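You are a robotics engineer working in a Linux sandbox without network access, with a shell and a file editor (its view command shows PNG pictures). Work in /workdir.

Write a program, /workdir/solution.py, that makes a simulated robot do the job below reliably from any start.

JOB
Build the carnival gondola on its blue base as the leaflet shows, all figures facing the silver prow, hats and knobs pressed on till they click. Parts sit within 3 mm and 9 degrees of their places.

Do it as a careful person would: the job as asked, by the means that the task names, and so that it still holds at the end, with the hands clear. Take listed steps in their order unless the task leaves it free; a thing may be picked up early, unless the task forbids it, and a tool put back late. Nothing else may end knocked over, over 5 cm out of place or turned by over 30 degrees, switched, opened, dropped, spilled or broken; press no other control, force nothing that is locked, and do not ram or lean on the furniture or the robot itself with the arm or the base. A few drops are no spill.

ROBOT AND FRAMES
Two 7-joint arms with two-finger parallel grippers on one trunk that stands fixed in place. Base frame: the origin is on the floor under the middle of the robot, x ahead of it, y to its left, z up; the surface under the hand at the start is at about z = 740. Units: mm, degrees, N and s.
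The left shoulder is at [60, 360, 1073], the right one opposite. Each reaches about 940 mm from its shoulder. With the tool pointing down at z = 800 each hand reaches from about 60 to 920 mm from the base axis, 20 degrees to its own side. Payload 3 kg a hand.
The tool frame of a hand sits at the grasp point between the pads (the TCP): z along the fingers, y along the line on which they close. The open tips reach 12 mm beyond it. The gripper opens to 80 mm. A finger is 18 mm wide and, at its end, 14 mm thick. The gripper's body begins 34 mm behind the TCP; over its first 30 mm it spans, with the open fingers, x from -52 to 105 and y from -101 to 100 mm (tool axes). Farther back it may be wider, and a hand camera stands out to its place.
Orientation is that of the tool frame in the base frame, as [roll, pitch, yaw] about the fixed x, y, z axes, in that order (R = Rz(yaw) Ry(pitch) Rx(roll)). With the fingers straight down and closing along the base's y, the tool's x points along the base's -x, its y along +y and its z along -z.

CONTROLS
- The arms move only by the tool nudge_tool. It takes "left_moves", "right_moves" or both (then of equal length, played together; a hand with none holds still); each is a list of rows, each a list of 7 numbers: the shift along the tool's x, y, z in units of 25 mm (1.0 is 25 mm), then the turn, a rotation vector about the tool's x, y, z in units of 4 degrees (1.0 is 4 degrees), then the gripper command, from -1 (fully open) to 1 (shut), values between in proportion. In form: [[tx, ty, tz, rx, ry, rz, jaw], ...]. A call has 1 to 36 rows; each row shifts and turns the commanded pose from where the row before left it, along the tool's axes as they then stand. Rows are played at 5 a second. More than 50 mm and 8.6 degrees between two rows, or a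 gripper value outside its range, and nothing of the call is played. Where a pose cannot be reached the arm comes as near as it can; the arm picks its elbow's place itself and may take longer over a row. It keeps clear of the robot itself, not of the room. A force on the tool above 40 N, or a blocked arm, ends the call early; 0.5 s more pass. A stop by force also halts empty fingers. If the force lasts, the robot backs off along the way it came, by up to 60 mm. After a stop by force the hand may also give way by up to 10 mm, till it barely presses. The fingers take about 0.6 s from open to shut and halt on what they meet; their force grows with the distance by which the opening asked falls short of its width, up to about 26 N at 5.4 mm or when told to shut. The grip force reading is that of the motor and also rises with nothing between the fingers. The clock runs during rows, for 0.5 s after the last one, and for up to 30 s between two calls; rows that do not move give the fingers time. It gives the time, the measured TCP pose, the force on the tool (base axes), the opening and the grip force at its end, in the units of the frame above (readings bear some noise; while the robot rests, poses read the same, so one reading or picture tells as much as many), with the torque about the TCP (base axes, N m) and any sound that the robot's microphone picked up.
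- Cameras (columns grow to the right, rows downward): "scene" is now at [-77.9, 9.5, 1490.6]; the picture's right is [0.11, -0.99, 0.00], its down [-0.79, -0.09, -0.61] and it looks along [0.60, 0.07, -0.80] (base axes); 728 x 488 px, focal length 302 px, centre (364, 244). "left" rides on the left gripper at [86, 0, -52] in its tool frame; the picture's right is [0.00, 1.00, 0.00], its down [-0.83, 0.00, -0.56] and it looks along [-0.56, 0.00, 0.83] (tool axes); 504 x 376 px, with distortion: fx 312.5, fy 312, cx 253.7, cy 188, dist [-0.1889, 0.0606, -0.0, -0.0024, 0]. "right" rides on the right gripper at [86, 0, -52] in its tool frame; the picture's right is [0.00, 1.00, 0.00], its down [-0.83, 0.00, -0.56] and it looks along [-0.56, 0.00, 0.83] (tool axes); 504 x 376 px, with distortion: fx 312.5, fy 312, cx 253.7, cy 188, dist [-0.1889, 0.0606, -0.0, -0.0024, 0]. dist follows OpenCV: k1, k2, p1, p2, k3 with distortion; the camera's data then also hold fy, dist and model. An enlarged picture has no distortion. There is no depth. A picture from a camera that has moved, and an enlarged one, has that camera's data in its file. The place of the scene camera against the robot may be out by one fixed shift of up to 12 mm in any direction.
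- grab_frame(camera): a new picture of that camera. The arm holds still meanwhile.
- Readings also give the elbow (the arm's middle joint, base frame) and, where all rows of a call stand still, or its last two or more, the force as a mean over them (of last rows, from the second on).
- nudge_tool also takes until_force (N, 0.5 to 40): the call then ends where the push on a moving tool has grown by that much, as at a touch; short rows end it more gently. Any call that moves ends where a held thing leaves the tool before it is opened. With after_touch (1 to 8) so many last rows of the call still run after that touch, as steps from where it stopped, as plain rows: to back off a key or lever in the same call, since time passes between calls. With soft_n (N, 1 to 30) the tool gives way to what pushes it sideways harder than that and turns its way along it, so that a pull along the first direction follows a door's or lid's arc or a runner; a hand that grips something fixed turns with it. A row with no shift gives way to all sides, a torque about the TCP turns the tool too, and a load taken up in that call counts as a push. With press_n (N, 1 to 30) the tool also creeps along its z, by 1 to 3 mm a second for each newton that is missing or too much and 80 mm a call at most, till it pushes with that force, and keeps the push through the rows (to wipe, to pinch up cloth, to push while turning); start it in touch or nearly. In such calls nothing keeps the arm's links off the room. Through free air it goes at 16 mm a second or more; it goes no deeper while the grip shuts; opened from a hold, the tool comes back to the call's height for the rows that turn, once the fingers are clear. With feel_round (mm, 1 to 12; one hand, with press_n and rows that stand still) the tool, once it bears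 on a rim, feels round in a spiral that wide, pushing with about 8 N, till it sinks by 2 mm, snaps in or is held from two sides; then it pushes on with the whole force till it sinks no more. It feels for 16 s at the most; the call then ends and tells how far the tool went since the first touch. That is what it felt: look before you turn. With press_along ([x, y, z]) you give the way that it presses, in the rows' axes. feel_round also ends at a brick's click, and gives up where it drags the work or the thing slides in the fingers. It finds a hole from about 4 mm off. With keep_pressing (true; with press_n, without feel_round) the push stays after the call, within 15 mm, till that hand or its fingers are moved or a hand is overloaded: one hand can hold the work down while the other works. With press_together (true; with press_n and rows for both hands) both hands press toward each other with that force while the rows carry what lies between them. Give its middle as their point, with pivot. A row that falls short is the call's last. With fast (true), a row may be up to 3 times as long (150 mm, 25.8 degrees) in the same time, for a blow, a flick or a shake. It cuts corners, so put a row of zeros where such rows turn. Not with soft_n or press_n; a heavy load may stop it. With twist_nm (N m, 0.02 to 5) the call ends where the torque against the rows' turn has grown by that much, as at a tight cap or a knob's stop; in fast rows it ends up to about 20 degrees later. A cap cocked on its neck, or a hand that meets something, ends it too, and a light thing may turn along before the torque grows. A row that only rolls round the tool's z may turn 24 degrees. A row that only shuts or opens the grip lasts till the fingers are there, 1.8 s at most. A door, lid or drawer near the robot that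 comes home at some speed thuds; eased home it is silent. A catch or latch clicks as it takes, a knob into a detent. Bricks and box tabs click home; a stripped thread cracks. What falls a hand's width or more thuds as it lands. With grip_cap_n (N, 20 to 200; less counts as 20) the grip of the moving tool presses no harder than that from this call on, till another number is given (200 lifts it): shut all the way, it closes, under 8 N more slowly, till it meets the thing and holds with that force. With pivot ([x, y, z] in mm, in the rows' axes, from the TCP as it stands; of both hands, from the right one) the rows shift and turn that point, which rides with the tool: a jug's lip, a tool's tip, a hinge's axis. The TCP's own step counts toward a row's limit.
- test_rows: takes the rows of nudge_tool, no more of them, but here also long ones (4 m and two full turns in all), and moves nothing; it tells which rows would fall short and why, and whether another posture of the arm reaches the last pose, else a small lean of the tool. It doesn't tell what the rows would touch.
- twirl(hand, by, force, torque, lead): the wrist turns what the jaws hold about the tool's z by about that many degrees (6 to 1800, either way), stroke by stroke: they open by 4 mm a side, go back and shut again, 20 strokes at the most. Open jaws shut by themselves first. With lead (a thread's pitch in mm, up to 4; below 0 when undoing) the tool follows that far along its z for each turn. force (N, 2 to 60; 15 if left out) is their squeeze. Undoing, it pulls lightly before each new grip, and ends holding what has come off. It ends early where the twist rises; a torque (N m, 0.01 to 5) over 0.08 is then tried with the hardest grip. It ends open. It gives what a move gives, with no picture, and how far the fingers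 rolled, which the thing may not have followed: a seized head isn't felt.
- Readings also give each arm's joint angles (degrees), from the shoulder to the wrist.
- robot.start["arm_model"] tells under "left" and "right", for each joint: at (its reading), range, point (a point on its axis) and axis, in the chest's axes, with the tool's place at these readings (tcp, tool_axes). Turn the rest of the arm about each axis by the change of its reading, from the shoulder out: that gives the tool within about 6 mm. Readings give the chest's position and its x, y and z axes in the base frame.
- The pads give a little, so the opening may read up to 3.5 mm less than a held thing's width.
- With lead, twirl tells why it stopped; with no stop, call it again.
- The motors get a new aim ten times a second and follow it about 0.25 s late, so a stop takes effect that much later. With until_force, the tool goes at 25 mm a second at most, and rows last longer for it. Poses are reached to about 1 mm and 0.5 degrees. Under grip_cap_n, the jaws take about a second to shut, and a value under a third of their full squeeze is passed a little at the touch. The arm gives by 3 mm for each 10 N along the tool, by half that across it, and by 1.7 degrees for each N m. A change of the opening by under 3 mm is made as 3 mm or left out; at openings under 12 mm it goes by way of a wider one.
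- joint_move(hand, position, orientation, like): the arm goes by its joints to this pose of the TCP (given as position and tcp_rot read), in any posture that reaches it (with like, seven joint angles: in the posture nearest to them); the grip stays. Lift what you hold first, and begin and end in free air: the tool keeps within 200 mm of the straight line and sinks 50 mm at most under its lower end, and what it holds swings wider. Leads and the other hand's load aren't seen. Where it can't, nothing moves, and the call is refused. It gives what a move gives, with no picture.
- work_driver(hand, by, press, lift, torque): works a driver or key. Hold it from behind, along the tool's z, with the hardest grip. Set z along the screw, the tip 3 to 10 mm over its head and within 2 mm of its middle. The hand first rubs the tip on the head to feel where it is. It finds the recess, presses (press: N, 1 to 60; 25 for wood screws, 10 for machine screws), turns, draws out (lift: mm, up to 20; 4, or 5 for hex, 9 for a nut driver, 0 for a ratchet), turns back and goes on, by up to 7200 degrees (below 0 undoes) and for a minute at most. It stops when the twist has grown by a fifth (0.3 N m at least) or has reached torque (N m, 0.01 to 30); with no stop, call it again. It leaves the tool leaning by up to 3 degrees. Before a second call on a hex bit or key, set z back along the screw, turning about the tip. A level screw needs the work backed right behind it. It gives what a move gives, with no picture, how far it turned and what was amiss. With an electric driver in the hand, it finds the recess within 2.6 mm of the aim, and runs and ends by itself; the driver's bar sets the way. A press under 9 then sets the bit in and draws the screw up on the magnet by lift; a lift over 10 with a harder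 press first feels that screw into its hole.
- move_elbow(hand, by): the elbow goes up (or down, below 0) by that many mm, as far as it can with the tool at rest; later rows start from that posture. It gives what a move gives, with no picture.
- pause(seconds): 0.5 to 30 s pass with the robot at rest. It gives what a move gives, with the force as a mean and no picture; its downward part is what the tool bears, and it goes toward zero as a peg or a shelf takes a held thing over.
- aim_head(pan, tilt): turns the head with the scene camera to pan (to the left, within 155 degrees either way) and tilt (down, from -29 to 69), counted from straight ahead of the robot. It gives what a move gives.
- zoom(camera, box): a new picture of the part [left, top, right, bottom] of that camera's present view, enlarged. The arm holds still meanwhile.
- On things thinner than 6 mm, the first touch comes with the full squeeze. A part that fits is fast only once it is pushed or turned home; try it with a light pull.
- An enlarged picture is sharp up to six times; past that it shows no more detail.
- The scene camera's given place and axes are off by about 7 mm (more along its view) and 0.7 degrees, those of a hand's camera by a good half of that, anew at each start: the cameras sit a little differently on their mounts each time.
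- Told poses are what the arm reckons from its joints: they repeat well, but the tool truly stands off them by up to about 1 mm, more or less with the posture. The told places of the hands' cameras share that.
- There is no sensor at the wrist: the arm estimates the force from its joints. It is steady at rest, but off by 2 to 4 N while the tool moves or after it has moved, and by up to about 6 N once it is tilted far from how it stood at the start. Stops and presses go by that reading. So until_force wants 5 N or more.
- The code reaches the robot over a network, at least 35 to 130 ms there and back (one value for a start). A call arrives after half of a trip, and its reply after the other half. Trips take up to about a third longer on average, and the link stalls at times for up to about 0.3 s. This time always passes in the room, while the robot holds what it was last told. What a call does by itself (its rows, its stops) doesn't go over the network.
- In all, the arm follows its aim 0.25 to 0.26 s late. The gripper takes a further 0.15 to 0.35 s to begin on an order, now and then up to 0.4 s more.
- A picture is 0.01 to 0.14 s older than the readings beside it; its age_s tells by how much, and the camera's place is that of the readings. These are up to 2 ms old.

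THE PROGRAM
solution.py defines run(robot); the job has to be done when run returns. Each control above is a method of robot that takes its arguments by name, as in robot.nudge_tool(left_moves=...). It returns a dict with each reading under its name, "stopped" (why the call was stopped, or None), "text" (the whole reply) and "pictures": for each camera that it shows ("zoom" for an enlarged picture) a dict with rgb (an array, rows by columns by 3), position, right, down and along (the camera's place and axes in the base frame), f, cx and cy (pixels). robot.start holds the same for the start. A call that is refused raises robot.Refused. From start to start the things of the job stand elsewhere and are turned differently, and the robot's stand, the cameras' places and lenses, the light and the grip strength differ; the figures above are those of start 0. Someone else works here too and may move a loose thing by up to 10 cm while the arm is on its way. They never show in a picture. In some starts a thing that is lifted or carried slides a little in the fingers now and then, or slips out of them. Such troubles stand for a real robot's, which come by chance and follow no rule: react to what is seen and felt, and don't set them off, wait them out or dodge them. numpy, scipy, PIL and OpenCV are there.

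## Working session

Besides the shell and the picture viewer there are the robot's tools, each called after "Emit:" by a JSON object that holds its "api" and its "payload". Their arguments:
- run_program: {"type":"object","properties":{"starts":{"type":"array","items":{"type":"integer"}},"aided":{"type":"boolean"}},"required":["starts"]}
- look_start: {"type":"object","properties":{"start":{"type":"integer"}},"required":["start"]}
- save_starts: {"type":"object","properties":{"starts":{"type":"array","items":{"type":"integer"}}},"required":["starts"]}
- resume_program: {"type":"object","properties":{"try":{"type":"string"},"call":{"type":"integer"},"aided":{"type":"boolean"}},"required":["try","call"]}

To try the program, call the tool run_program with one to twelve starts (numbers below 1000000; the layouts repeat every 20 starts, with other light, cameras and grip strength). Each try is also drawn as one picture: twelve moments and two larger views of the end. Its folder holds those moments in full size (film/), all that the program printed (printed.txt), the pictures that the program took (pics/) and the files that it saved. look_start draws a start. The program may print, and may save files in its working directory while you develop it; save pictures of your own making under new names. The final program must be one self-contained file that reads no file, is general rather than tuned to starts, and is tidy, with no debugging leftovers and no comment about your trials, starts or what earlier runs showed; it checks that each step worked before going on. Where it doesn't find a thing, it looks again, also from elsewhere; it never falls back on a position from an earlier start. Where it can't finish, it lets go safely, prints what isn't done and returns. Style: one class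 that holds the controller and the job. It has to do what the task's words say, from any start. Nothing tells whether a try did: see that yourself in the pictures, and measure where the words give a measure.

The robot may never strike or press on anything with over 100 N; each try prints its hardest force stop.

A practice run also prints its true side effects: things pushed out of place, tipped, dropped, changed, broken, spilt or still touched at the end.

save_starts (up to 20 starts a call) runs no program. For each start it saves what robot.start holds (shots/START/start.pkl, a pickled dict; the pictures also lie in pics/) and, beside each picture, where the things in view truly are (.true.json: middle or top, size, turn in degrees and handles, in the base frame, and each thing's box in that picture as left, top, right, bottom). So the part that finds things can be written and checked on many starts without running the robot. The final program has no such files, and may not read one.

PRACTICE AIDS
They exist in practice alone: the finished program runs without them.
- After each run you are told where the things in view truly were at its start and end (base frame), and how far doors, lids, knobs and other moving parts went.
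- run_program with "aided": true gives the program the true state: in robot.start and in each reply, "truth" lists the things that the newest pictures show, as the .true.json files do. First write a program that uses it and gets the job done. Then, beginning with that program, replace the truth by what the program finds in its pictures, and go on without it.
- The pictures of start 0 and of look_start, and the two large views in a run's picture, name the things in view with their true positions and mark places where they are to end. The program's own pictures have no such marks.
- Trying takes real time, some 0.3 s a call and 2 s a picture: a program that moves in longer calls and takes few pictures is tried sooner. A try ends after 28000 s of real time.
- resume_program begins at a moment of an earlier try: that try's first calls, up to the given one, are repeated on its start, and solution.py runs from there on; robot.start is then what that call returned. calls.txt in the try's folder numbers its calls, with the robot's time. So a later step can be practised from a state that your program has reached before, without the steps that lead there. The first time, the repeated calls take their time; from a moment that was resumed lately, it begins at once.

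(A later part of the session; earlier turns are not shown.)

Emit:
{"api": "run_program", "payload": {"starts": [131,132,133,114,115,116,117,118,119,120]}}

```text
start 131: the program ran to its end; ended at 1198 s after 754 calls; force stops 0; side effects: none; picture: runs/026_start131/film.png
truly, at the start (base frame, mm): gondola hull middle [396.0, 80.0, 773.0], turned -90.0 degrees; red seat middle [340.0, 340.0, 772.0], turned 158.0 degrees; pink lady figure middle [655.0, 296.0, 765.0], turned -155.0 degrees; purple gentleman figure middle [317.0, 128.0, 776.0], turned -100.0 degrees; striped gondolier figure middle [528.0, 479.0, 776.0], turned -93.0 degrees; silver prow comb middle [583.0, -170.0, 793.0], turned -90.0 degrees; gold stern curl middle [523.0, -161.0, 783.0], turned -90.0 degrees; wooden oar middle [463.0, -180.0, 797.0], turned -90.0 degrees; little lantern middle [646.0, -203.0, 764.0], turned 142.0 degrees; red striped pole middle [533.0, -265.0, 810.0], turned -90.0 degrees; blue striped pole middle [468.0, -265.0, 810.0], turned -90.0 degrees; straw hat middle [327.0, 76.0, 756.0], turned -131.0 degrees; black hat middle [533.0, 429.0, 757.0], turned -90.0 degrees; gondola leaflet middle [846.0, 170.0, 873.0], turned -107.0 degrees; canal base middle [533.0, 80.0, 763.0], turned -90.0 degrees; gondola work board middle [458.0, 80.0, 754.0], turned -90.0 degrees
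truly, at the end (base frame, mm): gondola hull middle [525.0, 81.0, 789.0], turned -90.0 degrees; red seat middle [525.0, 118.0, 796.0], turned -90.0 degrees; pink lady figure middle [526.0, 115.0, 812.0], turned -90.0 degrees; purple gentleman figure middle [525.0, 53.0, 800.0], turned -90.0 degrees; striped gondolier figure middle [525.0, 161.0, 823.0], turned -90.0 degrees; silver prow comb middle [525.0, -48.0, 827.0], turned -90.0 degrees; gold stern curl middle [525.0, 199.0, 817.0], turned -90.0 degrees; wooden oar middle [487.0, 193.0, 796.0], turned -90.0 degrees; little lantern middle [525.0, -4.0, 807.0], turned 90.0 degrees; red striped pole middle [580.0, 116.0, 809.0], turned -53.0 degrees; blue striped pole middle [580.0, 40.0, 809.0], turned -64.0 degrees; straw hat middle [526.0, 161.0, 848.0], turned -145.0 degrees; black hat middle [525.0, 50.0, 825.0], turned -91.0 degrees; gold knob middle [580.0, 116.0, 868.0], turned -61.0 degrees; red tape gun middle [487.0, -686.0, 769.0], turned 10.0 degrees; brown carton left bottom flap middle [408.0, -860.0, 748.0], turned to 0.0 degrees (shut 90.0, open 0.0)
truly, parts that move: brown carton left bottom flap turns from 90 (shut) to 0 (open) degrees: 0 at the start, 0 to 0 on the way, 0 at the end

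start 132: the program ran to its end; ended at 1312 s after 839 calls; force stops 0; side effects: none; picture: runs/026_start132/film.png
truly, at the start (base frame, mm): gondola hull middle [383.0, -158.0, 773.0], turned 89.0 degrees; red seat middle [528.0, 265.0, 772.0], turned -8.0 degrees; pink lady figure middle [346.0, 136.0, 776.0], turned 94.0 degrees; purple gentleman figure middle [655.0, 358.0, 749.0], turned -93.0 degrees; striped gondolier figure middle [436.0, 262.0, 776.0], turned -42.0 degrees; silver prow comb middle [583.0, -269.0, 793.0], turned -90.0 degrees; gold stern curl middle [523.0, -260.0, 783.0], turned -90.0 degrees; wooden oar middle [463.0, -279.0, 797.0], turned -90.0 degrees; little lantern middle [655.0, -298.0, 764.0], turned 166.0 degrees; red striped pole middle [533.0, -365.0, 810.0], turned -90.0 degrees; blue striped pole middle [468.0, -365.0, 810.0], turned -90.0 degrees; straw hat middle [684.0, 297.0, 745.0], turned 162.0 degrees; black hat middle [533.0, 329.0, 757.0], turned -90.0 degrees; gold knob middle [536.0, -333.0, 758.0], turned 176.0 degrees; gold knob middle [426.0, -356.0, 758.0], turned -56.0 degrees; gondola leaflet middle [785.0, 1.0, 873.0], turned -76.0 degrees
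truly, at the end (base frame, mm): gondola hull middle [525.0, -19.0, 789.0], turned -90.0 degrees; red seat middle [525.0, 18.0, 796.0], turned -91.0 degrees; pink lady figure middle [525.0, 14.0, 812.0], turned -90.0 degrees; purple gentleman figure middle [525.0, -47.0, 800.0], turned -92.0 degrees; striped gondolier figure middle [525.0, 61.0, 823.0], turned -90.0 degrees; silver prow comb middle [523.0, -148.0, 827.0], turned -90.0 degrees; gold stern curl middle [525.0, 99.0, 817.0], turned -91.0 degrees; wooden oar middle [487.0, 93.0, 796.0], turned -90.0 degrees; little lantern middle [525.0, -104.0, 807.0], turned 180.0 degrees; red striped pole middle [580.0, 15.0, 809.0], turned -61.0 degrees; blue striped pole middle [580.0, -59.0, 809.0], turned -75.0 degrees; straw hat middle [525.0, 61.0, 847.0], turned 126.0 degrees; black hat middle [524.0, -50.0, 826.0], turned -93.0 degrees; gold knob middle [580.0, 15.0, 868.0], turned -83.0 degrees; red tape gun middle [487.0, -786.0, 769.0], turned 10.0 degrees

start 133: the program ran to its end; ended at 1046 s after 687 calls; force stops 0; side effects: none; picture: runs/026_start133/film.png
truly, at the start (base frame, mm): gondola hull middle [396.0, -20.0, 773.0], turned -90.0 degrees; red seat middle [402.0, 204.0, 772.0], turned 144.0 degrees; pink lady figure middle [594.0, 317.0, 776.0], turned 42.0 degrees; purple gentleman figure middle [668.0, 209.0, 765.0], turned -21.0 degrees; striped gondolier figure middle [416.0, 277.0, 776.0], turned -83.0 degrees; silver prow comb middle [583.0, -270.0, 793.0], turned -90.0 degrees; gold stern curl middle [523.0, -261.0, 783.0], turned -90.0 degrees; wooden oar middle [463.0, -280.0, 797.0], turned -90.0 degrees; little lantern middle [630.0, -332.0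, 764.0], turned -131.0 degrees; red striped pole middle [533.0, -365.0, 810.0], turned -90.0 degrees; blue striped pole middle [468.0, -365.0, 810.0], turned -90.0 degrees; straw hat middle [587.0, 366.0, 756.0], turned -59.0 degrees; black hat middle [533.0, 329.0, 757.0], turned -90.0 degrees; gold knob middle [426.0, -340.0, 758.0], turned 156.0 degrees; canal base middle [533.0, -20.0, 763.0], turned -90.0 degrees; gondola work board middle [458.0, -20.0, 754.0], turned -90.0 degrees
truly, at the end (base frame, mm): gondola hull middle [525.0, -21.0, 789.0], turned -90.0 degrees; red seat middle [526.0, 16.0, 796.0], turned -90.0 degrees; pink lady figure middle [525.0, 13.0, 812.0], turned -91.0 degrees; purple gentleman figure middle [525.0, -49.0, 800.0], turned -91.0 degrees; striped gondolier figure middle [526.0, 59.0, 823.0], turned -90.0 degrees; silver prow comb middle [525.0, -149.0, 827.0], turned -90.0 degrees; gold stern curl middle [526.0, 97.0, 817.0], turned -88.0 degrees; wooden oar middle [487.0, 92.0, 796.0], turned -90.0 degrees; little lantern middle [525.0, -106.0, 807.0], turned -90.0 degrees; red striped pole middle [580.0, 14.0, 809.0], turned -51.0 degrees; blue striped pole middle [580.0, -61.0, 809.0], turned -50.0 degrees; straw hat middle [526.0, 59.0, 847.0], turned -88.0 degrees; black hat middle [525.0, -52.0, 825.0], turned -91.0 degrees; gold knob middle [580.0, 14.0, 868.0], turned 41.0 degrees; red tape gun middle [487.0, -786.0, 769.0], turned 10.0 degrees

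start 114: the program ran to its end; ended at 994 s after 661 calls; force stops 0; side effects: none; picture: runs/026_start114/film.png
truly, at the start (base frame, mm): gondola hull middle [496.0, -70.0, 773.0], turned -90.0 degrees; red seat middle [660.0, 363.0, 761.0], turned 122.0 degrees; pink lady figure middle [576.0, 336.0, 776.0], turned -46.0 degrees; purple gentleman figure middle [551.0, 269.0, 776.0], turned 9.0 degrees; striped gondolier figure middle [686.0, 156.0, 776.0], turned -113.0 degrees; silver prow comb middle [683.0, -319.0, 793.0], turned -90.0 degrees; gold stern curl middle [623.0, -310.0, 783.0], turned -90.0 degrees; wooden oar middle [563.0, -329.0, 797.0], turned -90.0 degrees; little lantern middle [751.0, -419.0, 764.0], turned -78.0 degrees; red striped pole middle [633.0, -415.0, 810.0], turned -90.0 degrees; blue striped pole middle [568.0, -415.0, 810.0], turned -90.0 degrees; straw hat middle [826.0, 247.0, 745.0], turned 108.0 degrees; black hat middle [633.0, 279.0, 757.0], turned -90.0 degrees; gold knob middle [612.0, -362.0, 758.0], turned 14.0 degrees; gold knob middle [516.0, -289.0, 758.0], turned -2.0 degrees; gondola work board middle [558.0, -70.0, 754.0], turned -90.0 degrees
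truly, at the end (base frame, mm): gondola hull middle [625.0, -69.0, 789.0], turned -90.0 degrees; red seat middle [625.0, -33.0, 796.0], turned -90.0 degrees; pink lady figure middle [625.0, -36.0, 812.0], turned -89.0 degrees; purple gentleman figure middle [625.0, -98.0, 800.0], turned -90.0 degrees; striped gondolier figure middle [626.0, 11.0, 823.0], turned -90.0 degrees; silver prow comb middle [624.0, -198.0, 827.0], turned -90.0 degrees; gold stern curl middle [626.0, 49.0, 817.0], turned -90.0 degrees; wooden oar middle [587.0, 43.0, 796.0], turned -90.0 degrees; little lantern middle [625.0, -154.0, 807.0], turned -1.0 degrees; red striped pole middle [680.0, -35.0, 809.0], turned -54.0 degrees; blue striped pole middle [680.0, -110.0, 809.0], turned -65.0 degrees; straw hat middle [626.0, 11.0, 847.0], turned 97.0 degrees; black hat middle [625.0, -101.0, 825.0], turned -91.0 degrees; gold knob middle [680.0, -35.0, 868.0], turned -51.0 degrees

start 115: the program ran to its end; ended at 1111 s after 725 calls; force stops 0; side effects: none; picture: runs/026_start115/film.png
truly, at the start (base frame, mm): gondola hull middle [404.0, 42.0, 773.0], turned 93.0 degrees; red seat middle [634.0, 244.0, 768.0], turned -125.0 degrees; pink lady figure middle [480.0, 409.0, 765.0], turned 33.0 degrees; purple gentleman figure middle [310.0, 4.0, 776.0], turned -133.0 degrees; striped gondolier figure middle [327.0, 162.0, 776.0], turned -71.0 degrees; silver prow comb middle [583.0, -269.0, 793.0], turned -90.0 degrees; gold stern curl middle [523.0, -260.0, 783.0], turned -90.0 degrees; wooden oar middle [463.0, -279.0, 797.0], turned -90.0 degrees; little lantern middle [648.0, -308.0, 764.0], turned 161.0 degrees; red striped pole middle [533.0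, -365.0, 810.0], turned -90.0 degrees; blue striped pole middle [468.0, -365.0, 810.0], turned -90.0 degrees; straw hat middle [434.0, 320.0, 756.0], turned 101.0 degrees; black hat middle [533.0, 329.0, 757.0], turned -90.0 degrees; gold knob middle [370.0, -320.0, 758.0], turned 13.0 degrees; gold knob middle [530.0, -307.0, 758.0], turned 35.0 degrees; gondola leaflet middle [783.0, -35.0, 873.0], turned -89.0 degrees
truly, at the end (base frame, mm): gondola hull middle [525.0, -21.0, 789.0], turned -90.0 degrees; red seat middle [525.0, 16.0, 796.0], turned -90.0 degrees; pink lady figure middle [526.0, 12.0, 812.0], turned -92.0 degrees; purple gentleman figure middle [525.0, -49.0, 800.0], turned -91.0 degrees; striped gondolier figure middle [525.0, 60.0, 823.0], turned -90.0 degrees; silver prow comb middle [525.0, -149.0, 827.0], turned -90.0 degrees; gold stern curl middle [525.0, 98.0, 817.0], turned -90.0 degrees; wooden oar middle [487.0, 92.0, 796.0], turned -90.0 degrees; little lantern middle [525.0, -106.0, 807.0], turned 178.0 degrees; red striped pole middle [580.0, 15.0, 809.0], turned -46.0 degrees; blue striped pole middle [580.0, -61.0, 809.0], turned -59.0 degrees; straw hat middle [525.0, 60.0, 847.0], turned 85.0 degrees; black hat middle [525.0, -52.0, 826.0], turned -92.0 degrees; gold knob middle [580.0, 15.0, 868.0], turned -65.0 degrees; red tape gun middle [487.0, -786.0, 769.0], turned 10.0 degrees

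start 116: the program ran to its end; ended at 2174 s after 1051 calls; force stops 0; side effects: none; picture: runs/026_start116/film.png
truly, at the start (base frame, mm): gondola hull middle [396.0, -70.0, 773.0], turned -90.0 degrees; red seat middle [659.0, 144.0, 761.0], turned -64.0 degrees; pink lady figure middle [327.0, -63.0, 776.0], turned -6.0 degrees; purple gentleman figure middle [364.0, 161.0, 776.0], turned 153.0 degrees; striped gondolier figure middle [432.0, 240.0, 776.0], turned -83.0 degrees; silver prow comb middle [583.0, -319.0, 793.0], turned -90.0 degrees; gold stern curl middle [523.0, -310.0, 783.0], turned -90.0 degrees; wooden oar middle [463.0, -329.0, 797.0], turned -90.0 degrees; little lantern middle [436.0, -410.0, 775.0], turned -23.0 degrees; red striped pole middle [533.0, -415.0, 810.0], turned -90.0 degrees; blue striped pole middle [468.0, -415.0, 810.0], turned -90.0 degrees; straw hat middle [362.0, 117.0, 756.0], turned -135.0 degrees; black hat middle [533.0, 279.0, 757.0], turned -90.0 degrees; gold knob middle [562.0, -311.0, 758.0], turned -89.0 degrees; gold knob middle [563.0, -381.0, 758.0], turned 95.0 degrees; folded teal t-shirt middle [613.0, -604.0, 771.0], turned -89.0 degrees
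truly, at the end (base frame, mm): gondola hull middle [524.0, -63.0, 789.0], turned -90.0 degrees; red seat middle [523.0, -26.0, 796.0], turned -90.0 degrees; pink lady figure middle [524.0, -30.0, 812.0], turned -91.0 degrees; purple gentleman figure middle [524.0, -91.0, 800.0], turned -90.0 degrees; striped gondolier figure middle [524.0, 17.0, 823.0], turned -90.0 degrees; silver prow comb middle [524.0, -192.0, 827.0], turned -90.0 degrees; gold stern curl middle [523.0, 55.0, 817.0], turned -90.0 degrees; wooden oar middle [486.0, 50.0, 796.0], turned -90.0 degrees; little lantern middle [523.0, -148.0, 807.0], turned 90.0 degrees; red striped pole middle [579.0, -28.0, 809.0], turned -59.0 degrees; blue striped pole middle [579.0, -103.0, 809.0], turned -60.0 degrees; straw hat middle [524.0, 17.0, 847.0], turned -146.0 degrees; black hat middle [524.0, -95.0, 825.0], turned -91.0 degrees; gold knob middle [576.0, -58.0, 774.0], turned -1.0 degrees; canal base middle [532.0, -63.0, 763.0], turned -90.0 degrees; gondola work board middle [457.0, -64.0, 754.0], turned -90.0 degrees

start 117: the program ran to its end; ended at 1326 s after 778 calls; force stops 0; side effects: none; picture: runs/026_start117/film.png
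truly, at the start (base frame, mm): gondola hull middle [396.0, -20.0, 773.0], turned -90.0 degrees; red seat middle [392.0, 278.0, 772.0], turned 26.0 degrees; pink lady figure middle [606.0, 221.0, 776.0], turned 152.0 degrees; purple gentleman figure middle [340.0, 122.0, 776.0], turned -110.0 degrees; striped gondolier figure middle [455.0, 266.0, 776.0], turned -78.0 degrees; silver prow comb middle [583.0, -269.0, 793.0], turned -90.0 degrees; gold stern curl middle [523.0, -260.0, 783.0], turned -90.0 degrees; wooden oar middle [463.0, -279.0, 797.0], turned -90.0 degrees; little lantern middle [615.0, -350.0, 775.0], turned 101.0 degrees; red striped pole middle [533.0, -365.0, 810.0], turned -90.0 degrees; blue striped pole middle [468.0, -365.0, 810.0], turned -90.0 degrees; straw hat middle [471.0, 354.0, 756.0], turned 103.0 degrees; black hat middle [533.0, 329.0, 757.0], turned -90.0 degrees; gold knob middle [527.0, -332.0, 758.0], turned 37.0 degrees; gold knob middle [564.0, -357.0, 758.0], turned -83.0 degrees; canal base middle [533.0, -20.0, 763.0], turned -90.0 degrees
truly, at the end (base frame, mm): gondola hull middle [525.0, -20.0, 789.0], turned -90.0 degrees; red seat middle [525.0, 16.0, 796.0], turned -90.0 degrees; pink lady figure middle [525.0, 13.0, 812.0], turned -90.0 degrees; purple gentleman figure middle [525.0, -48.0, 800.0], turned -90.0 degrees; striped gondolier figure middle [525.0, 60.0, 823.0], turned -90.0 degrees; silver prow comb middle [525.0, -148.0, 827.0], turned -90.0 degrees; gold stern curl middle [525.0, 98.0, 817.0], turned -90.0 degrees; wooden oar middle [487.0, 93.0, 796.0], turned -90.0 degrees; red striped pole middle [580.0, 15.0, 809.0], turned -54.0 degrees; blue striped pole middle [580.0, -60.0, 809.0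], turned -57.0 degrees; straw hat middle [525.0, 60.0, 847.0], turned 75.0 degrees; black hat middle [525.0, -52.0, 825.0], turned -91.0 degrees; gold knob middle [580.0, 15.0, 868.0], turned -65.0 degrees; red tape gun middle [487.0, -786.0, 769.0], turned 10.0 degrees

start 118: the program ran to its end; ended at 1485 s after 905 calls; force stops 0; side effects: none; picture: runs/026_start118/film.png
truly, at the start (base frame, mm): gondola hull middle [496.0, -20.0, 773.0], turned -90.0 degrees; red seat middle [742.0, 279.0, 761.0], turned -6.0 degrees; pink lady figure middle [445.0, 3.0, 776.0], turned -93.0 degrees; purple gentleman figure middle [436.0, 183.0, 776.0], turned 85.0 degrees; striped gondolier figure middle [548.0, 316.0, 776.0], turned 95.0 degrees; silver prow comb middle [683.0, -269.0, 793.0], turned -90.0 degrees; gold stern curl middle [623.0, -260.0, 783.0], turned -90.0 degrees; wooden oar middle [563.0, -279.0, 797.0], turned -90.0 degrees; little lantern middle [730.0, -251.0, 764.0], turned -74.0 degrees; red striped pole middle [633.0, -365.0, 810.0], turned -90.0 degrees; blue striped pole middle [568.0, -365.0, 810.0], turned -90.0 degrees; straw hat middle [676.0, 195.0, 756.0], turned 121.0 degrees; black hat middle [633.0, 329.0, 757.0], turned -90.0 degrees; gold knob middle [536.0, -358.0, 758.0], turned 40.0 degrees; gold knob middle [494.0, -334.0, 758.0], turned 81.0 degrees; canal base middle [633.0, -20.0, 763.0], turned -90.0 degrees
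truly, at the end (base frame, mm): gondola hull middle [625.0, -19.0, 789.0], turned -90.0 degrees; red seat middle [626.0, 17.0, 796.0], turned -90.0 degrees; pink lady figure middle [626.0, 14.0, 812.0], turned -91.0 degrees; purple gentleman figure middle [626.0, -47.0, 800.0], turned -88.0 degrees; striped gondolier figure middle [625.0, 61.0, 823.0], turned -89.0 degrees; silver prow comb middle [625.0, -148.0, 827.0], turned -90.0 degrees; gold stern curl middle [625.0, 99.0, 817.0], turned -90.0 degrees; wooden oar middle [587.0, 93.0, 796.0], turned -90.0 degrees; little lantern middle [626.0, -104.0, 807.0], turned 0.0 degrees; red striped pole middle [680.0, 16.0, 809.0], turned 26.0 degrees; blue striped pole middle [680.0, -59.0, 809.0], turned -29.0 degrees; straw hat middle [626.0, 61.0, 848.0], turned 124.0 degrees; black hat middle [626.0, -51.0, 825.0], turned -89.0 degrees; gold knob middle [680.0, 16.0, 868.0], turned -37.0 degrees

start 119: the program ran to its end; ended at 1309 s after 840 calls; force stops 0; side effects: none; picture: runs/026_start119/film.png
truly, at the start (base frame, mm): gondola hull middle [376.0, -128.0, 773.0], turned 104.0 degrees; red seat middle [362.0, 174.0, 772.0], turned -70.0 degrees; pink lady figure middle [581.0, 320.0, 776.0], turned 104.0 degrees; purple gentleman figure middle [376.0, 234.0, 776.0], turned 61.0 degrees; striped gondolier figure middle [635.0, 199.0, 765.0], turned -33.0 degrees; silver prow comb middle [583.0, -269.0, 793.0], turned -90.0 degrees; gold stern curl middle [523.0, -260.0, 783.0], turned -90.0 degrees; wooden oar middle [463.0, -279.0, 797.0], turned -90.0 degrees; little lantern middle [512.0, -338.0, 775.0], turned -79.0 degrees; red striped pole middle [533.0, -365.0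, 810.0], turned -90.0 degrees; blue striped pole middle [468.0, -365.0, 810.0], turned -90.0 degrees; straw hat middle [430.0, 305.0, 756.0], turned 83.0 degrees; black hat middle [533.0, 329.0, 757.0], turned -90.0 degrees; gold knob middle [496.0, -310.0, 758.0], turned -95.0 degrees; canal base middle [533.0, -20.0, 763.0], turned -90.0 degrees; gondola work board middle [458.0, -20.0, 754.0], turned -90.0 degrees
truly, at the end (base frame, mm): gondola hull middle [525.0, -20.0, 789.0], turned -90.0 degrees; red seat middle [525.0, 17.0, 796.0], turned -90.0 degrees; pink lady figure middle [525.0, 14.0, 812.0], turned -90.0 degrees; purple gentleman figure middle [524.0, -48.0, 800.0], turned -90.0 degrees; striped gondolier figure middle [525.0, 60.0, 823.0], turned -91.0 degrees; silver prow comb middle [524.0, -148.0, 827.0], turned -90.0 degrees; gold stern curl middle [525.0, 98.0, 817.0], turned -90.0 degrees; wooden oar middle [487.0, 93.0, 796.0], turned -90.0 degrees; little lantern middle [525.0, -105.0, 807.0], turned -90.0 degrees; red striped pole middle [580.0, 15.0, 809.0], turned -57.0 degrees; blue striped pole middle [580.0, -60.0, 809.0], turned -56.0 degrees; straw hat middle [525.0, 60.0, 847.0], turned 71.0 degrees; black hat middle [525.0, -52.0, 826.0], turned -91.0 degrees; gold knob middle [380.0, -368.0, 758.0], turned -75.0 degrees; red tape gun middle [487.0, -786.0, 769.0], turned 10.0 degrees

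start 120: the program ran to its end; ended at 1451 s after 909 calls; force stops 0; side effects: none; picture: runs/026_start120/film.png
truly, at the start (base frame, mm): gondola hull middle [389.0, 73.0, 773.0], turned -81.0 degrees; red seat middle [553.0, 463.0, 766.0], turned 57.0 degrees; pink lady figure middle [377.0, 273.0, 776.0], turned -52.0 degrees; purple gentleman figure middle [634.0, 384.0, 765.0], turned 30.0 degrees; striped gondolier figure middle [490.0, 332.0, 776.0], turned 160.0 degrees; silver prow comb middle [583.0, -219.0, 793.0], turned -90.0 degrees; gold stern curl middle [523.0, -210.0, 783.0], turned -90.0 degrees; wooden oar middle [463.0, -229.0, 797.0], turned -90.0 degrees; little lantern middle [664.0, -273.0, 764.0], turned 150.0 degrees; red striped pole middle [533.0, -315.0, 810.0], turned -90.0 degrees; blue striped pole middle [468.0, -315.0, 810.0], turned -90.0 degrees; straw hat middle [626.0, 304.0, 752.0], turned 29.0 degrees; black hat middle [533.0, 379.0, 757.0], turned -90.0 degrees; gold knob middle [658.0, -308.0, 747.0], turned 66.0 degrees; gold knob middle [519.0, -263.0, 758.0], turned -109.0 degrees; canal base middle [533.0, 30.0, 763.0], turned -90.0 degrees
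truly, at the end (base frame, mm): gondola hull middle [525.0, 30.0, 789.0], turned -90.0 degrees; red seat middle [526.0, 67.0, 796.0], turned -90.0 degrees; pink lady figure middle [526.0, 64.0, 812.0], turned -89.0 degrees; purple gentleman figure middle [526.0, 1.0, 800.0], turned -90.0 degrees; striped gondolier figure middle [525.0, 110.0, 823.0], turned -89.0 degrees; silver prow comb middle [525.0, -99.0, 827.0], turned -90.0 degrees; gold stern curl middle [525.0, 148.0, 817.0], turned -90.0 degrees; wooden oar middle [487.0, 143.0, 797.0], turned -90.0 degrees; red striped pole middle [580.0, 65.0, 809.0], turned -34.0 degrees; blue striped pole middle [580.0, -10.0, 809.0], turned -61.0 degrees; straw hat middle [525.0, 110.0, 847.0], turned -48.0 degrees; black hat middle [526.0, -2.0, 825.0], turned -90.0 degrees; gold knob middle [580.0, 65.0, 868.0], turned 36.0 degrees; red tape gun middle [487.0, -736.0, 769.0], turned 10.0 degrees; brown carton left bottom flap middle [408.0, -910.0, 748.0], turned to 0.0 degrees (shut 90.0, open 0.0)
truly, parts that move: brown carton left bottom flap turns from 90 (shut) to 0 (open) degrees: 0 at the start, 0 to 0 on the way, 0 at the end
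```

```bash
cd /workdir && cat dev/sum.sh && dev/sum.sh 026 | cut -c1-220 | head -120
```

```text
#!/bin/sh
# dev/sum.sh RUNNO : one-line-per-event summary of the logs
cd /workdir/runs
for d in $1_start*; do echo "== $d"; python - $d/log.txt <<'P'
import sys,re
L=open(sys.argv[1]).read().split('\n'); o=[]; ins=0; cur=''
for l in L:
    s=l.strip()
    if s.startswith('PLAN'):
        ins=0; cur=re.split(' (direct|upright|haul|handover|clear)',s)[0][5:]
        if 'direct' not in s: o.append('['+s[5:].split(' tilts')[0]+']')
    elif s.startswith('in '): ins+=1
    elif s.startswith('DONE'):
        w=s.split()
        if ins>1 or float(w[-4])>2.3 or float(w[-3])>3: o.append('%s x%d'%(s,ins))
    elif s.startswith('size_up'):
        m=[float(x) for x in re.search(r'moved \[(.*?)\]',s).group(1).split()]
        if float(s.split()[1])<.62 or max(map(abs,m[:3]))>2.5 or max(map(abs,m[3:5]))>3.2: o.append('su %s %s %s'%(cur,s.split()[1],[round(x,1) for x in m]))
    elif s.startswith(('Trouble','NOT DONE','END','REFUSED','no observer','Traceback')) or 'Error' in s: o.append(s[:170])
    elif s.startswith('#') and 'snap' not in s and 'as much as was asked' not in s: o.append(s[:170])
print(' | '.join(o))
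P
done
== 026_start114
END not done: [] t 994.2 cpu 156
== 026_start115
su comb 0.74 [0.7, 0.2, 2.8, 0.7, 1.1, 0.3] | DONE oar 1.99 3.4 t 787.7 x1 | # 604 nudge_tool ['stopped in row 6 (left hand): the held thing left the tool; the commanded pose is now the measured one'] | Trouble: the firs
== 026_start116
su first knob 0.38 [-0.3, 3.1, 3.0, 0.7, 5.6, -0.2] | Trouble: the first knob does not sit in the fingers as it should | Trouble: maximum recursion depth exceeded | # 689 nudge_tool ['heard: thud'] | su first knob 0.05 [
== 026_start117
Trouble: the seat is not where it was | su oar 0.69 [3.3, -1.0, -2.5, -0.4, -1.3, -0.3] | [first knob haul right 4.56 45 39] | DONE first knob 2.34 4.5 t 1168.9 x1 | [second knob haul right 3.9 37 37] | END not done: [] 
== 026_start118
# 315 joint_move ['stopped (left hand): the held thing left the tool; the commanded pose is now the measured one'] | Trouble: the gondolier slipped out of the fingers | [gondolier haul left 1.74 40 40] | [gondolier uprig
== 026_start119
Trouble: the lantern does not go in | Trouble: no clear way | Trouble: no clear way | Trouble: no clear way | Trouble: no clear way | Trouble: no clear way | Trouble: no clear way | Trouble: no clear way | Trouble: no cl
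== 026_start120
Trouble: the hull does not go in | Trouble: the hull does not go in | DONE hull 0.41 0.3 t 589.1 x4 | su oar 0.58 [-0.3, -0.3, -0.9, -0.5, -0.4, 0.1] | su oar 0.42 [-0.3, -0.0, -0.8, 0.4, -0.2, 0.6] | [second knob haul r
== 026_start131
DONE oar 2.08 2.1 t 834.3 x3 | Trouble: the second knob is not where it was | END not done: [] t 1198.2 cpu 276
== 026_start132
DONE curl 1.20 3.5 t 279.4 x1 | su lantern 0.91 [-1.4, -0.4, 0.9, -0.2, 3.4, 0.2] | DONE lantern 0.31 1.1 t 450.3 x2 | [gentleman upright left 3.94 37 37] | # 429 nudge_tool ['stopped in row 9 (left hand): the held thing
== 026_start133
DONE hull 0.46 0.4 t 229.2 x2 | END not done: [] t 1045.7 cpu 157
```

```bash
cd /workdir && wc src/*.py && cat build.sh && cat dev/ev.sh && cat dev/main.py
```

```text
   196    965   7318 src/1_geom.py
   219   1603  11261 src/2_models.py
   201   1225   9995 src/3_vision.py
   363   2347  18367 src/3b_search.py
   221   1458  11322 src/4_arm.py
   920   6005  52814 src/6_job.py
  2120  13603 111077 total
#!/bin/sh
# build.sh            : final build (lines ending in #D are dropped)
# build.sh dev/..py   : dev build
cd /workdir
if [ $# = 0 ]; then cat src/*.py | grep -v '#D$' > solution.py; else cat src/*.py "$@" > solution.py; fi
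python -c "import ast;ast.parse(open('solution.py').read())"; wc -l solution.py
#!/bin/sh
# dev/ev.sh RUN_startK : condensed event list
python - /workdir/runs/$1/log.txt <<'P'
import sys,re,itertools
o=[]
for l in open(sys.argv[1]):
    s=l.strip()
    if s.startswith('PLAN'): o.append('['+re.sub(r' [\d.]+ \d+ \d+ tilts.*call','',s[5:])+']')
    elif s.startswith('DONE'): o.append('ok')
    elif s.startswith(('Trouble','NOT DONE','END','REFUSED','Traceback')) or 'Error' in s: o.append(s.replace('Trouble: ','')[:110])
    elif s.startswith('spot'): o.append('spot')
print(' '.join(k+('*%d'%n if n>1 else '')+';' for k,n in ((k,len(list(g))) for k,g in itertools.groupby(o))))
P
_N=[0]; os.makedirs('show',exist_ok=True)
def SHOW(views,bodies,label=''):
    ims=[]
    for v in views:
        sc=min(376/v.size[1],700/v.size[0]); im=cv2.resize(np.clip(v.rgb[:,:,::-1]*1.3,0,255).astype(np.uint8),None,fx=sc,fy=sc,interpolation=cv2.INTER_AREA)
        for b,c in zip(bodies,[(0,255,0),(255,255,0),(255,0,255),(255,0,255)]+[(0,255,0)]*20):
            for p in ((outline(v,b,400)[1]+.5)*sc-.5).round().astype(int): im[min(p[1],im.shape[0]-1),min(p[0],im.shape[1]-1)]=c
        ims.append(np.pad(im[::-1,::-1],[(0,377-im.shape[0]),(0,2),(0,0)]))
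    im=np.ascontiguousarray(np.hstack(ims)); _N[0]+=1
    cv2.putText(im,'%d %s %s'%(_N[0],bodies[0].name,label),(3,370),0,.6,(0,255,255),1); cv2.imwrite('show/%03d_%s.png'%(_N[0],bodies[0].name.replace(' ','')),im)
def sabotage(j,todo):
    """dev: lets a part fall after it is picked. todo: name -> (height, tilt, roll) at a free place, or ('seat', height, dx, dy), or a list of such"""
    pick=j.pick; todo={k:v if isinstance(v,list) else [v] for k,v in todo.items()}
    def g(part,plan):
        pick(part,plan); hand=plan.hand
        if not todo.get(part.name): return
        s=todo[part.name].pop(0)
        if s[0]=='seat': tool=shift(s[2],s[3],part.depth+s[1])@j.goals(part)[0]@inv(hand.hold) if 0 else shift(s[2],s[3],part.depth+s[1])@plan.goal@inv(hand.hold)
        elif s[0]=='here': tool=shift(s[2],s[3],s[1])@hand.aim
        else:
            T=np.array([shift(*p+s[0]*UP)@turn(z=w)@DOWN@turn(y=s[1])@turn(x=s[2]) for p in j.free_places(part)[:1] for w in range(10,360,40)])
            tool=T[postures(hand.arm,T)[1].argmin()]
        j.travel(hand,tool); hand.load=None; j.set_jaw(hand,60); j.forget(part); raise RuntimeError('SABOTAGE '+part.name)
    j.pick=g
_recognise=recognise
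def recognise(views,part,reach,ground):
    a=[Record(**{**{k:x for k,x in vars(v).items() if k not in('packed','eye','grippers')},'scene':[body_at(b,b.pose) for b in v.scene if b.pose is not None]}) for v in views],part.name,part.pose,reach,ground
    r=_recognise(views,part,reach,ground)
    if r[0]<CLEARLY or r[1][2,2]<.97:
        os.makedirs('recog',exist_ok=True); pickle.dump((*a,r),open('recog/%03d_%s.pkl'%(len(os.listdir('recog')),part.name.replace(' ','')),'wb'))
    return r
def run(robot):
    sys.stdout=open('log.txt','w',buffering=1); cv2.setNumThreads(1)
    j=GondolaBuilder(Rec(robot)); only,todo=CASES.get(int(os.getcwd().split('start')[-1]),(None,{}))
    sabotage(j,todo)
    if only:
        add=j.add; j.add=lambda p:add(p) if p.name in only else None
    note=j.note
    def capped(r):
        if time.process_time()>CAP: raise KeyboardInterrupt('CPU CAP')
        note(r)
    j.note=capped
    try: j.build()
    except (Exception,KeyboardInterrupt): traceback.print_exc(file=sys.stdout)
    print('END not done:',[p.name for p in j.parts if not p.done and (not only or p.name in only)],'t',j.reading['t'],'cpu %.0f'%time.process_time())
    sys.stdout=sys.__stdout__; print(' '*3000)
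```

```bash
cd /workdir && for s in 115 116 118 119 120 132; do echo "== $s"; dev/ev.sh 026_start$s | cut -c1-2500; done
```

```text
== 115
spot*15; [hull direct right 121]; ok; [curl direct left 148]; ok; [comb direct right 190]; ok; [seat direct left 225]; ok; [lantern direct right 262]; ok; [gondolier direct right 296]; ok; [lady direct left 329]; ok; [gentleman direct right 366]; ok; [straw hat direct right 400]; ok; [black hat direct left 439]; ok; [oar direct right 478]; ok; [red pole direct right 517]; ok; [blue pole direct right 556]; ok; [first knob direct left 590]; the first knob slipped out of the fingers; spot; [first knob direct right 626]; ok; [second knob direct right 669]; ok; END not done: [] t 1110.6 cpu 171;
== 116
spot*15; [hull direct left 124]; ok; [curl direct left 156]; ok; [comb direct right 195]; ok; [seat direct left 229]; ok; [lantern direct right 268]; ok; [gondolier direct right 303]; ok; [lady direct left 337]; ok; [gentleman direct right 371]; ok; [straw hat direct right 407]; ok; [black hat direct left 445]; ok; [oar direct right 485]; ok; [red pole direct right 525]; ok; [blue pole direct right 561]; ok; [first knob direct right 595]; the first knob does not sit in the fingers as it should; [first knob direct left 634]; maximum recursion depth exceeded; [first knob direct left 641]; NOT DONE first knob 2.37 12.0 t 1062.8; spot; [first knob direct right 728]; the first knob does not go in; [first knob direct right 806]; ok; [second knob haul right 843]; spot*2; there is no way to grip the second knob*7; spot; [lantern handover right 983]; ok; there is no way to grip the second knob*2; Traceback (most recent call last):; END not done: ['second knob'] t 2173.6 cpu 908;
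== 118
spot*15; [hull direct left 122]; ok; [curl direct right 152]; ok; [comb direct right 191]; ok; [seat direct left 225]; ok; [lantern direct right 265]; ok; [gondolier direct left 299]; the gondolier slipped out of the fingers; spot; [gondolier haul left 335]; [gondolier upright right 363]; [gondolier direct left 392]; ok; [lady direct right 425]; ok; [gentleman direct right 457]; ok; [straw hat direct left 489]; ok; [black hat direct left 527]; ok; [oar direct right 566]; ok; [red pole direct right 620]; the red pole slipped out of the fingers; spot; [red pole haul right 652]; [red pole direct left 679]; ok; [blue pole direct right 718]; the blue pole slipped out of the fingers; spot; [blue pole direct right 747]; ok; [first knob direct right 783]; ok; [second knob haul right 824]; [second knob direct right 850]; ok; END not done: [] t 1485.1 cpu 310;
== 119
spot*15; [hull direct left 117]; ok; [curl direct left 150]; ok; [comb direct right 189]; ok; [seat direct right 224]; ok; [lantern direct right 263]; the lantern does not go in; [lantern direct left 335]; ok; [gondolier direct left 367]; ok; [lady direct left 394]; ok; [gentleman direct right 421]; ok; [straw hat direct right 456]; ok; [black hat direct left 495]; ok; [oar direct right 534]; ok; [red pole direct right 573]; ok; [blue pole direct right 612]; ok; [first knob direct right 646]; no clear way; [first knob direct right 659]; no clear way; [first knob direct right 666]; no clear way; [first knob direct right 672]; no clear way; [first knob direct right 684]; no clear way; [first knob direct right 692]; no clear way; [first knob direct right 700]; no clear way; [first knob direct right 708]; no clear way; [second knob direct right 709]; ok; [first knob direct right 769]; no clear way; [first knob direct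 right 781]; no clear way; [first knob direct right 788]; no clear way; [first knob direct right 794]; no clear way; [first knob direct right 806]; no clear way; [first knob direct right 814]; no clear way; [first knob direct right 822]; no clear way; [first knob direct right 835]; no clear way; END not done: ['first knob'] t 1308.7 cpu 266;
== 120
spot*15; [hull direct right 144]; the hull does not go in; [hull direct right 213]; the hull does not go in; [hull direct right 282]; ok; [curl direct left 338]; ok; [comb direct right 379]; ok; [seat direct left 413]; ok; [lantern direct right 455]; ok; [gondolier direct left 489]; ok; [lady direct right 522]; ok; [gentleman direct left 557]; ok; [straw hat direct left 592]; ok; [black hat direct left 627]; ok; [oar direct right 666]; ok; [red pole direct right 706]; ok; [blue pole direct left 742]; ok; [first knob direct left 782]; ok; [second knob haul right 825]; [second knob direct left 854]; ok; END not done: [] t 1451.3 cpu 379;
== 132
spot*15; [hull direct right 122]; ok; [curl direct left 152]; ok; [comb direct right 193]; ok; [seat direct left 228]; ok; [lantern direct right 267]; ok; [gondolier direct right 310]; ok; [lady direct left 342]; ok; [gentleman upright left 375]; [gentleman direct left 406]; the gentleman slipped out of the fingers; spot; [gentleman upright right 450]; the gentleman slipped out of the fingers; spot; [gentleman direct left 478]; ok; [straw hat direct left 506]; the straw hat slipped out of the fingers; spot; [straw hat direct left 537]; ok; [black hat direct left 571]; ok; [oar direct right 608]; ok; [red pole direct right 647]; ok; [blue pole direct right 683]; ok; [first knob direct right 717]; ok; [second knob haul right 758]; [second knob direct right 784]; ok; END not done: [] t 1312.1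 cpu 259;
```

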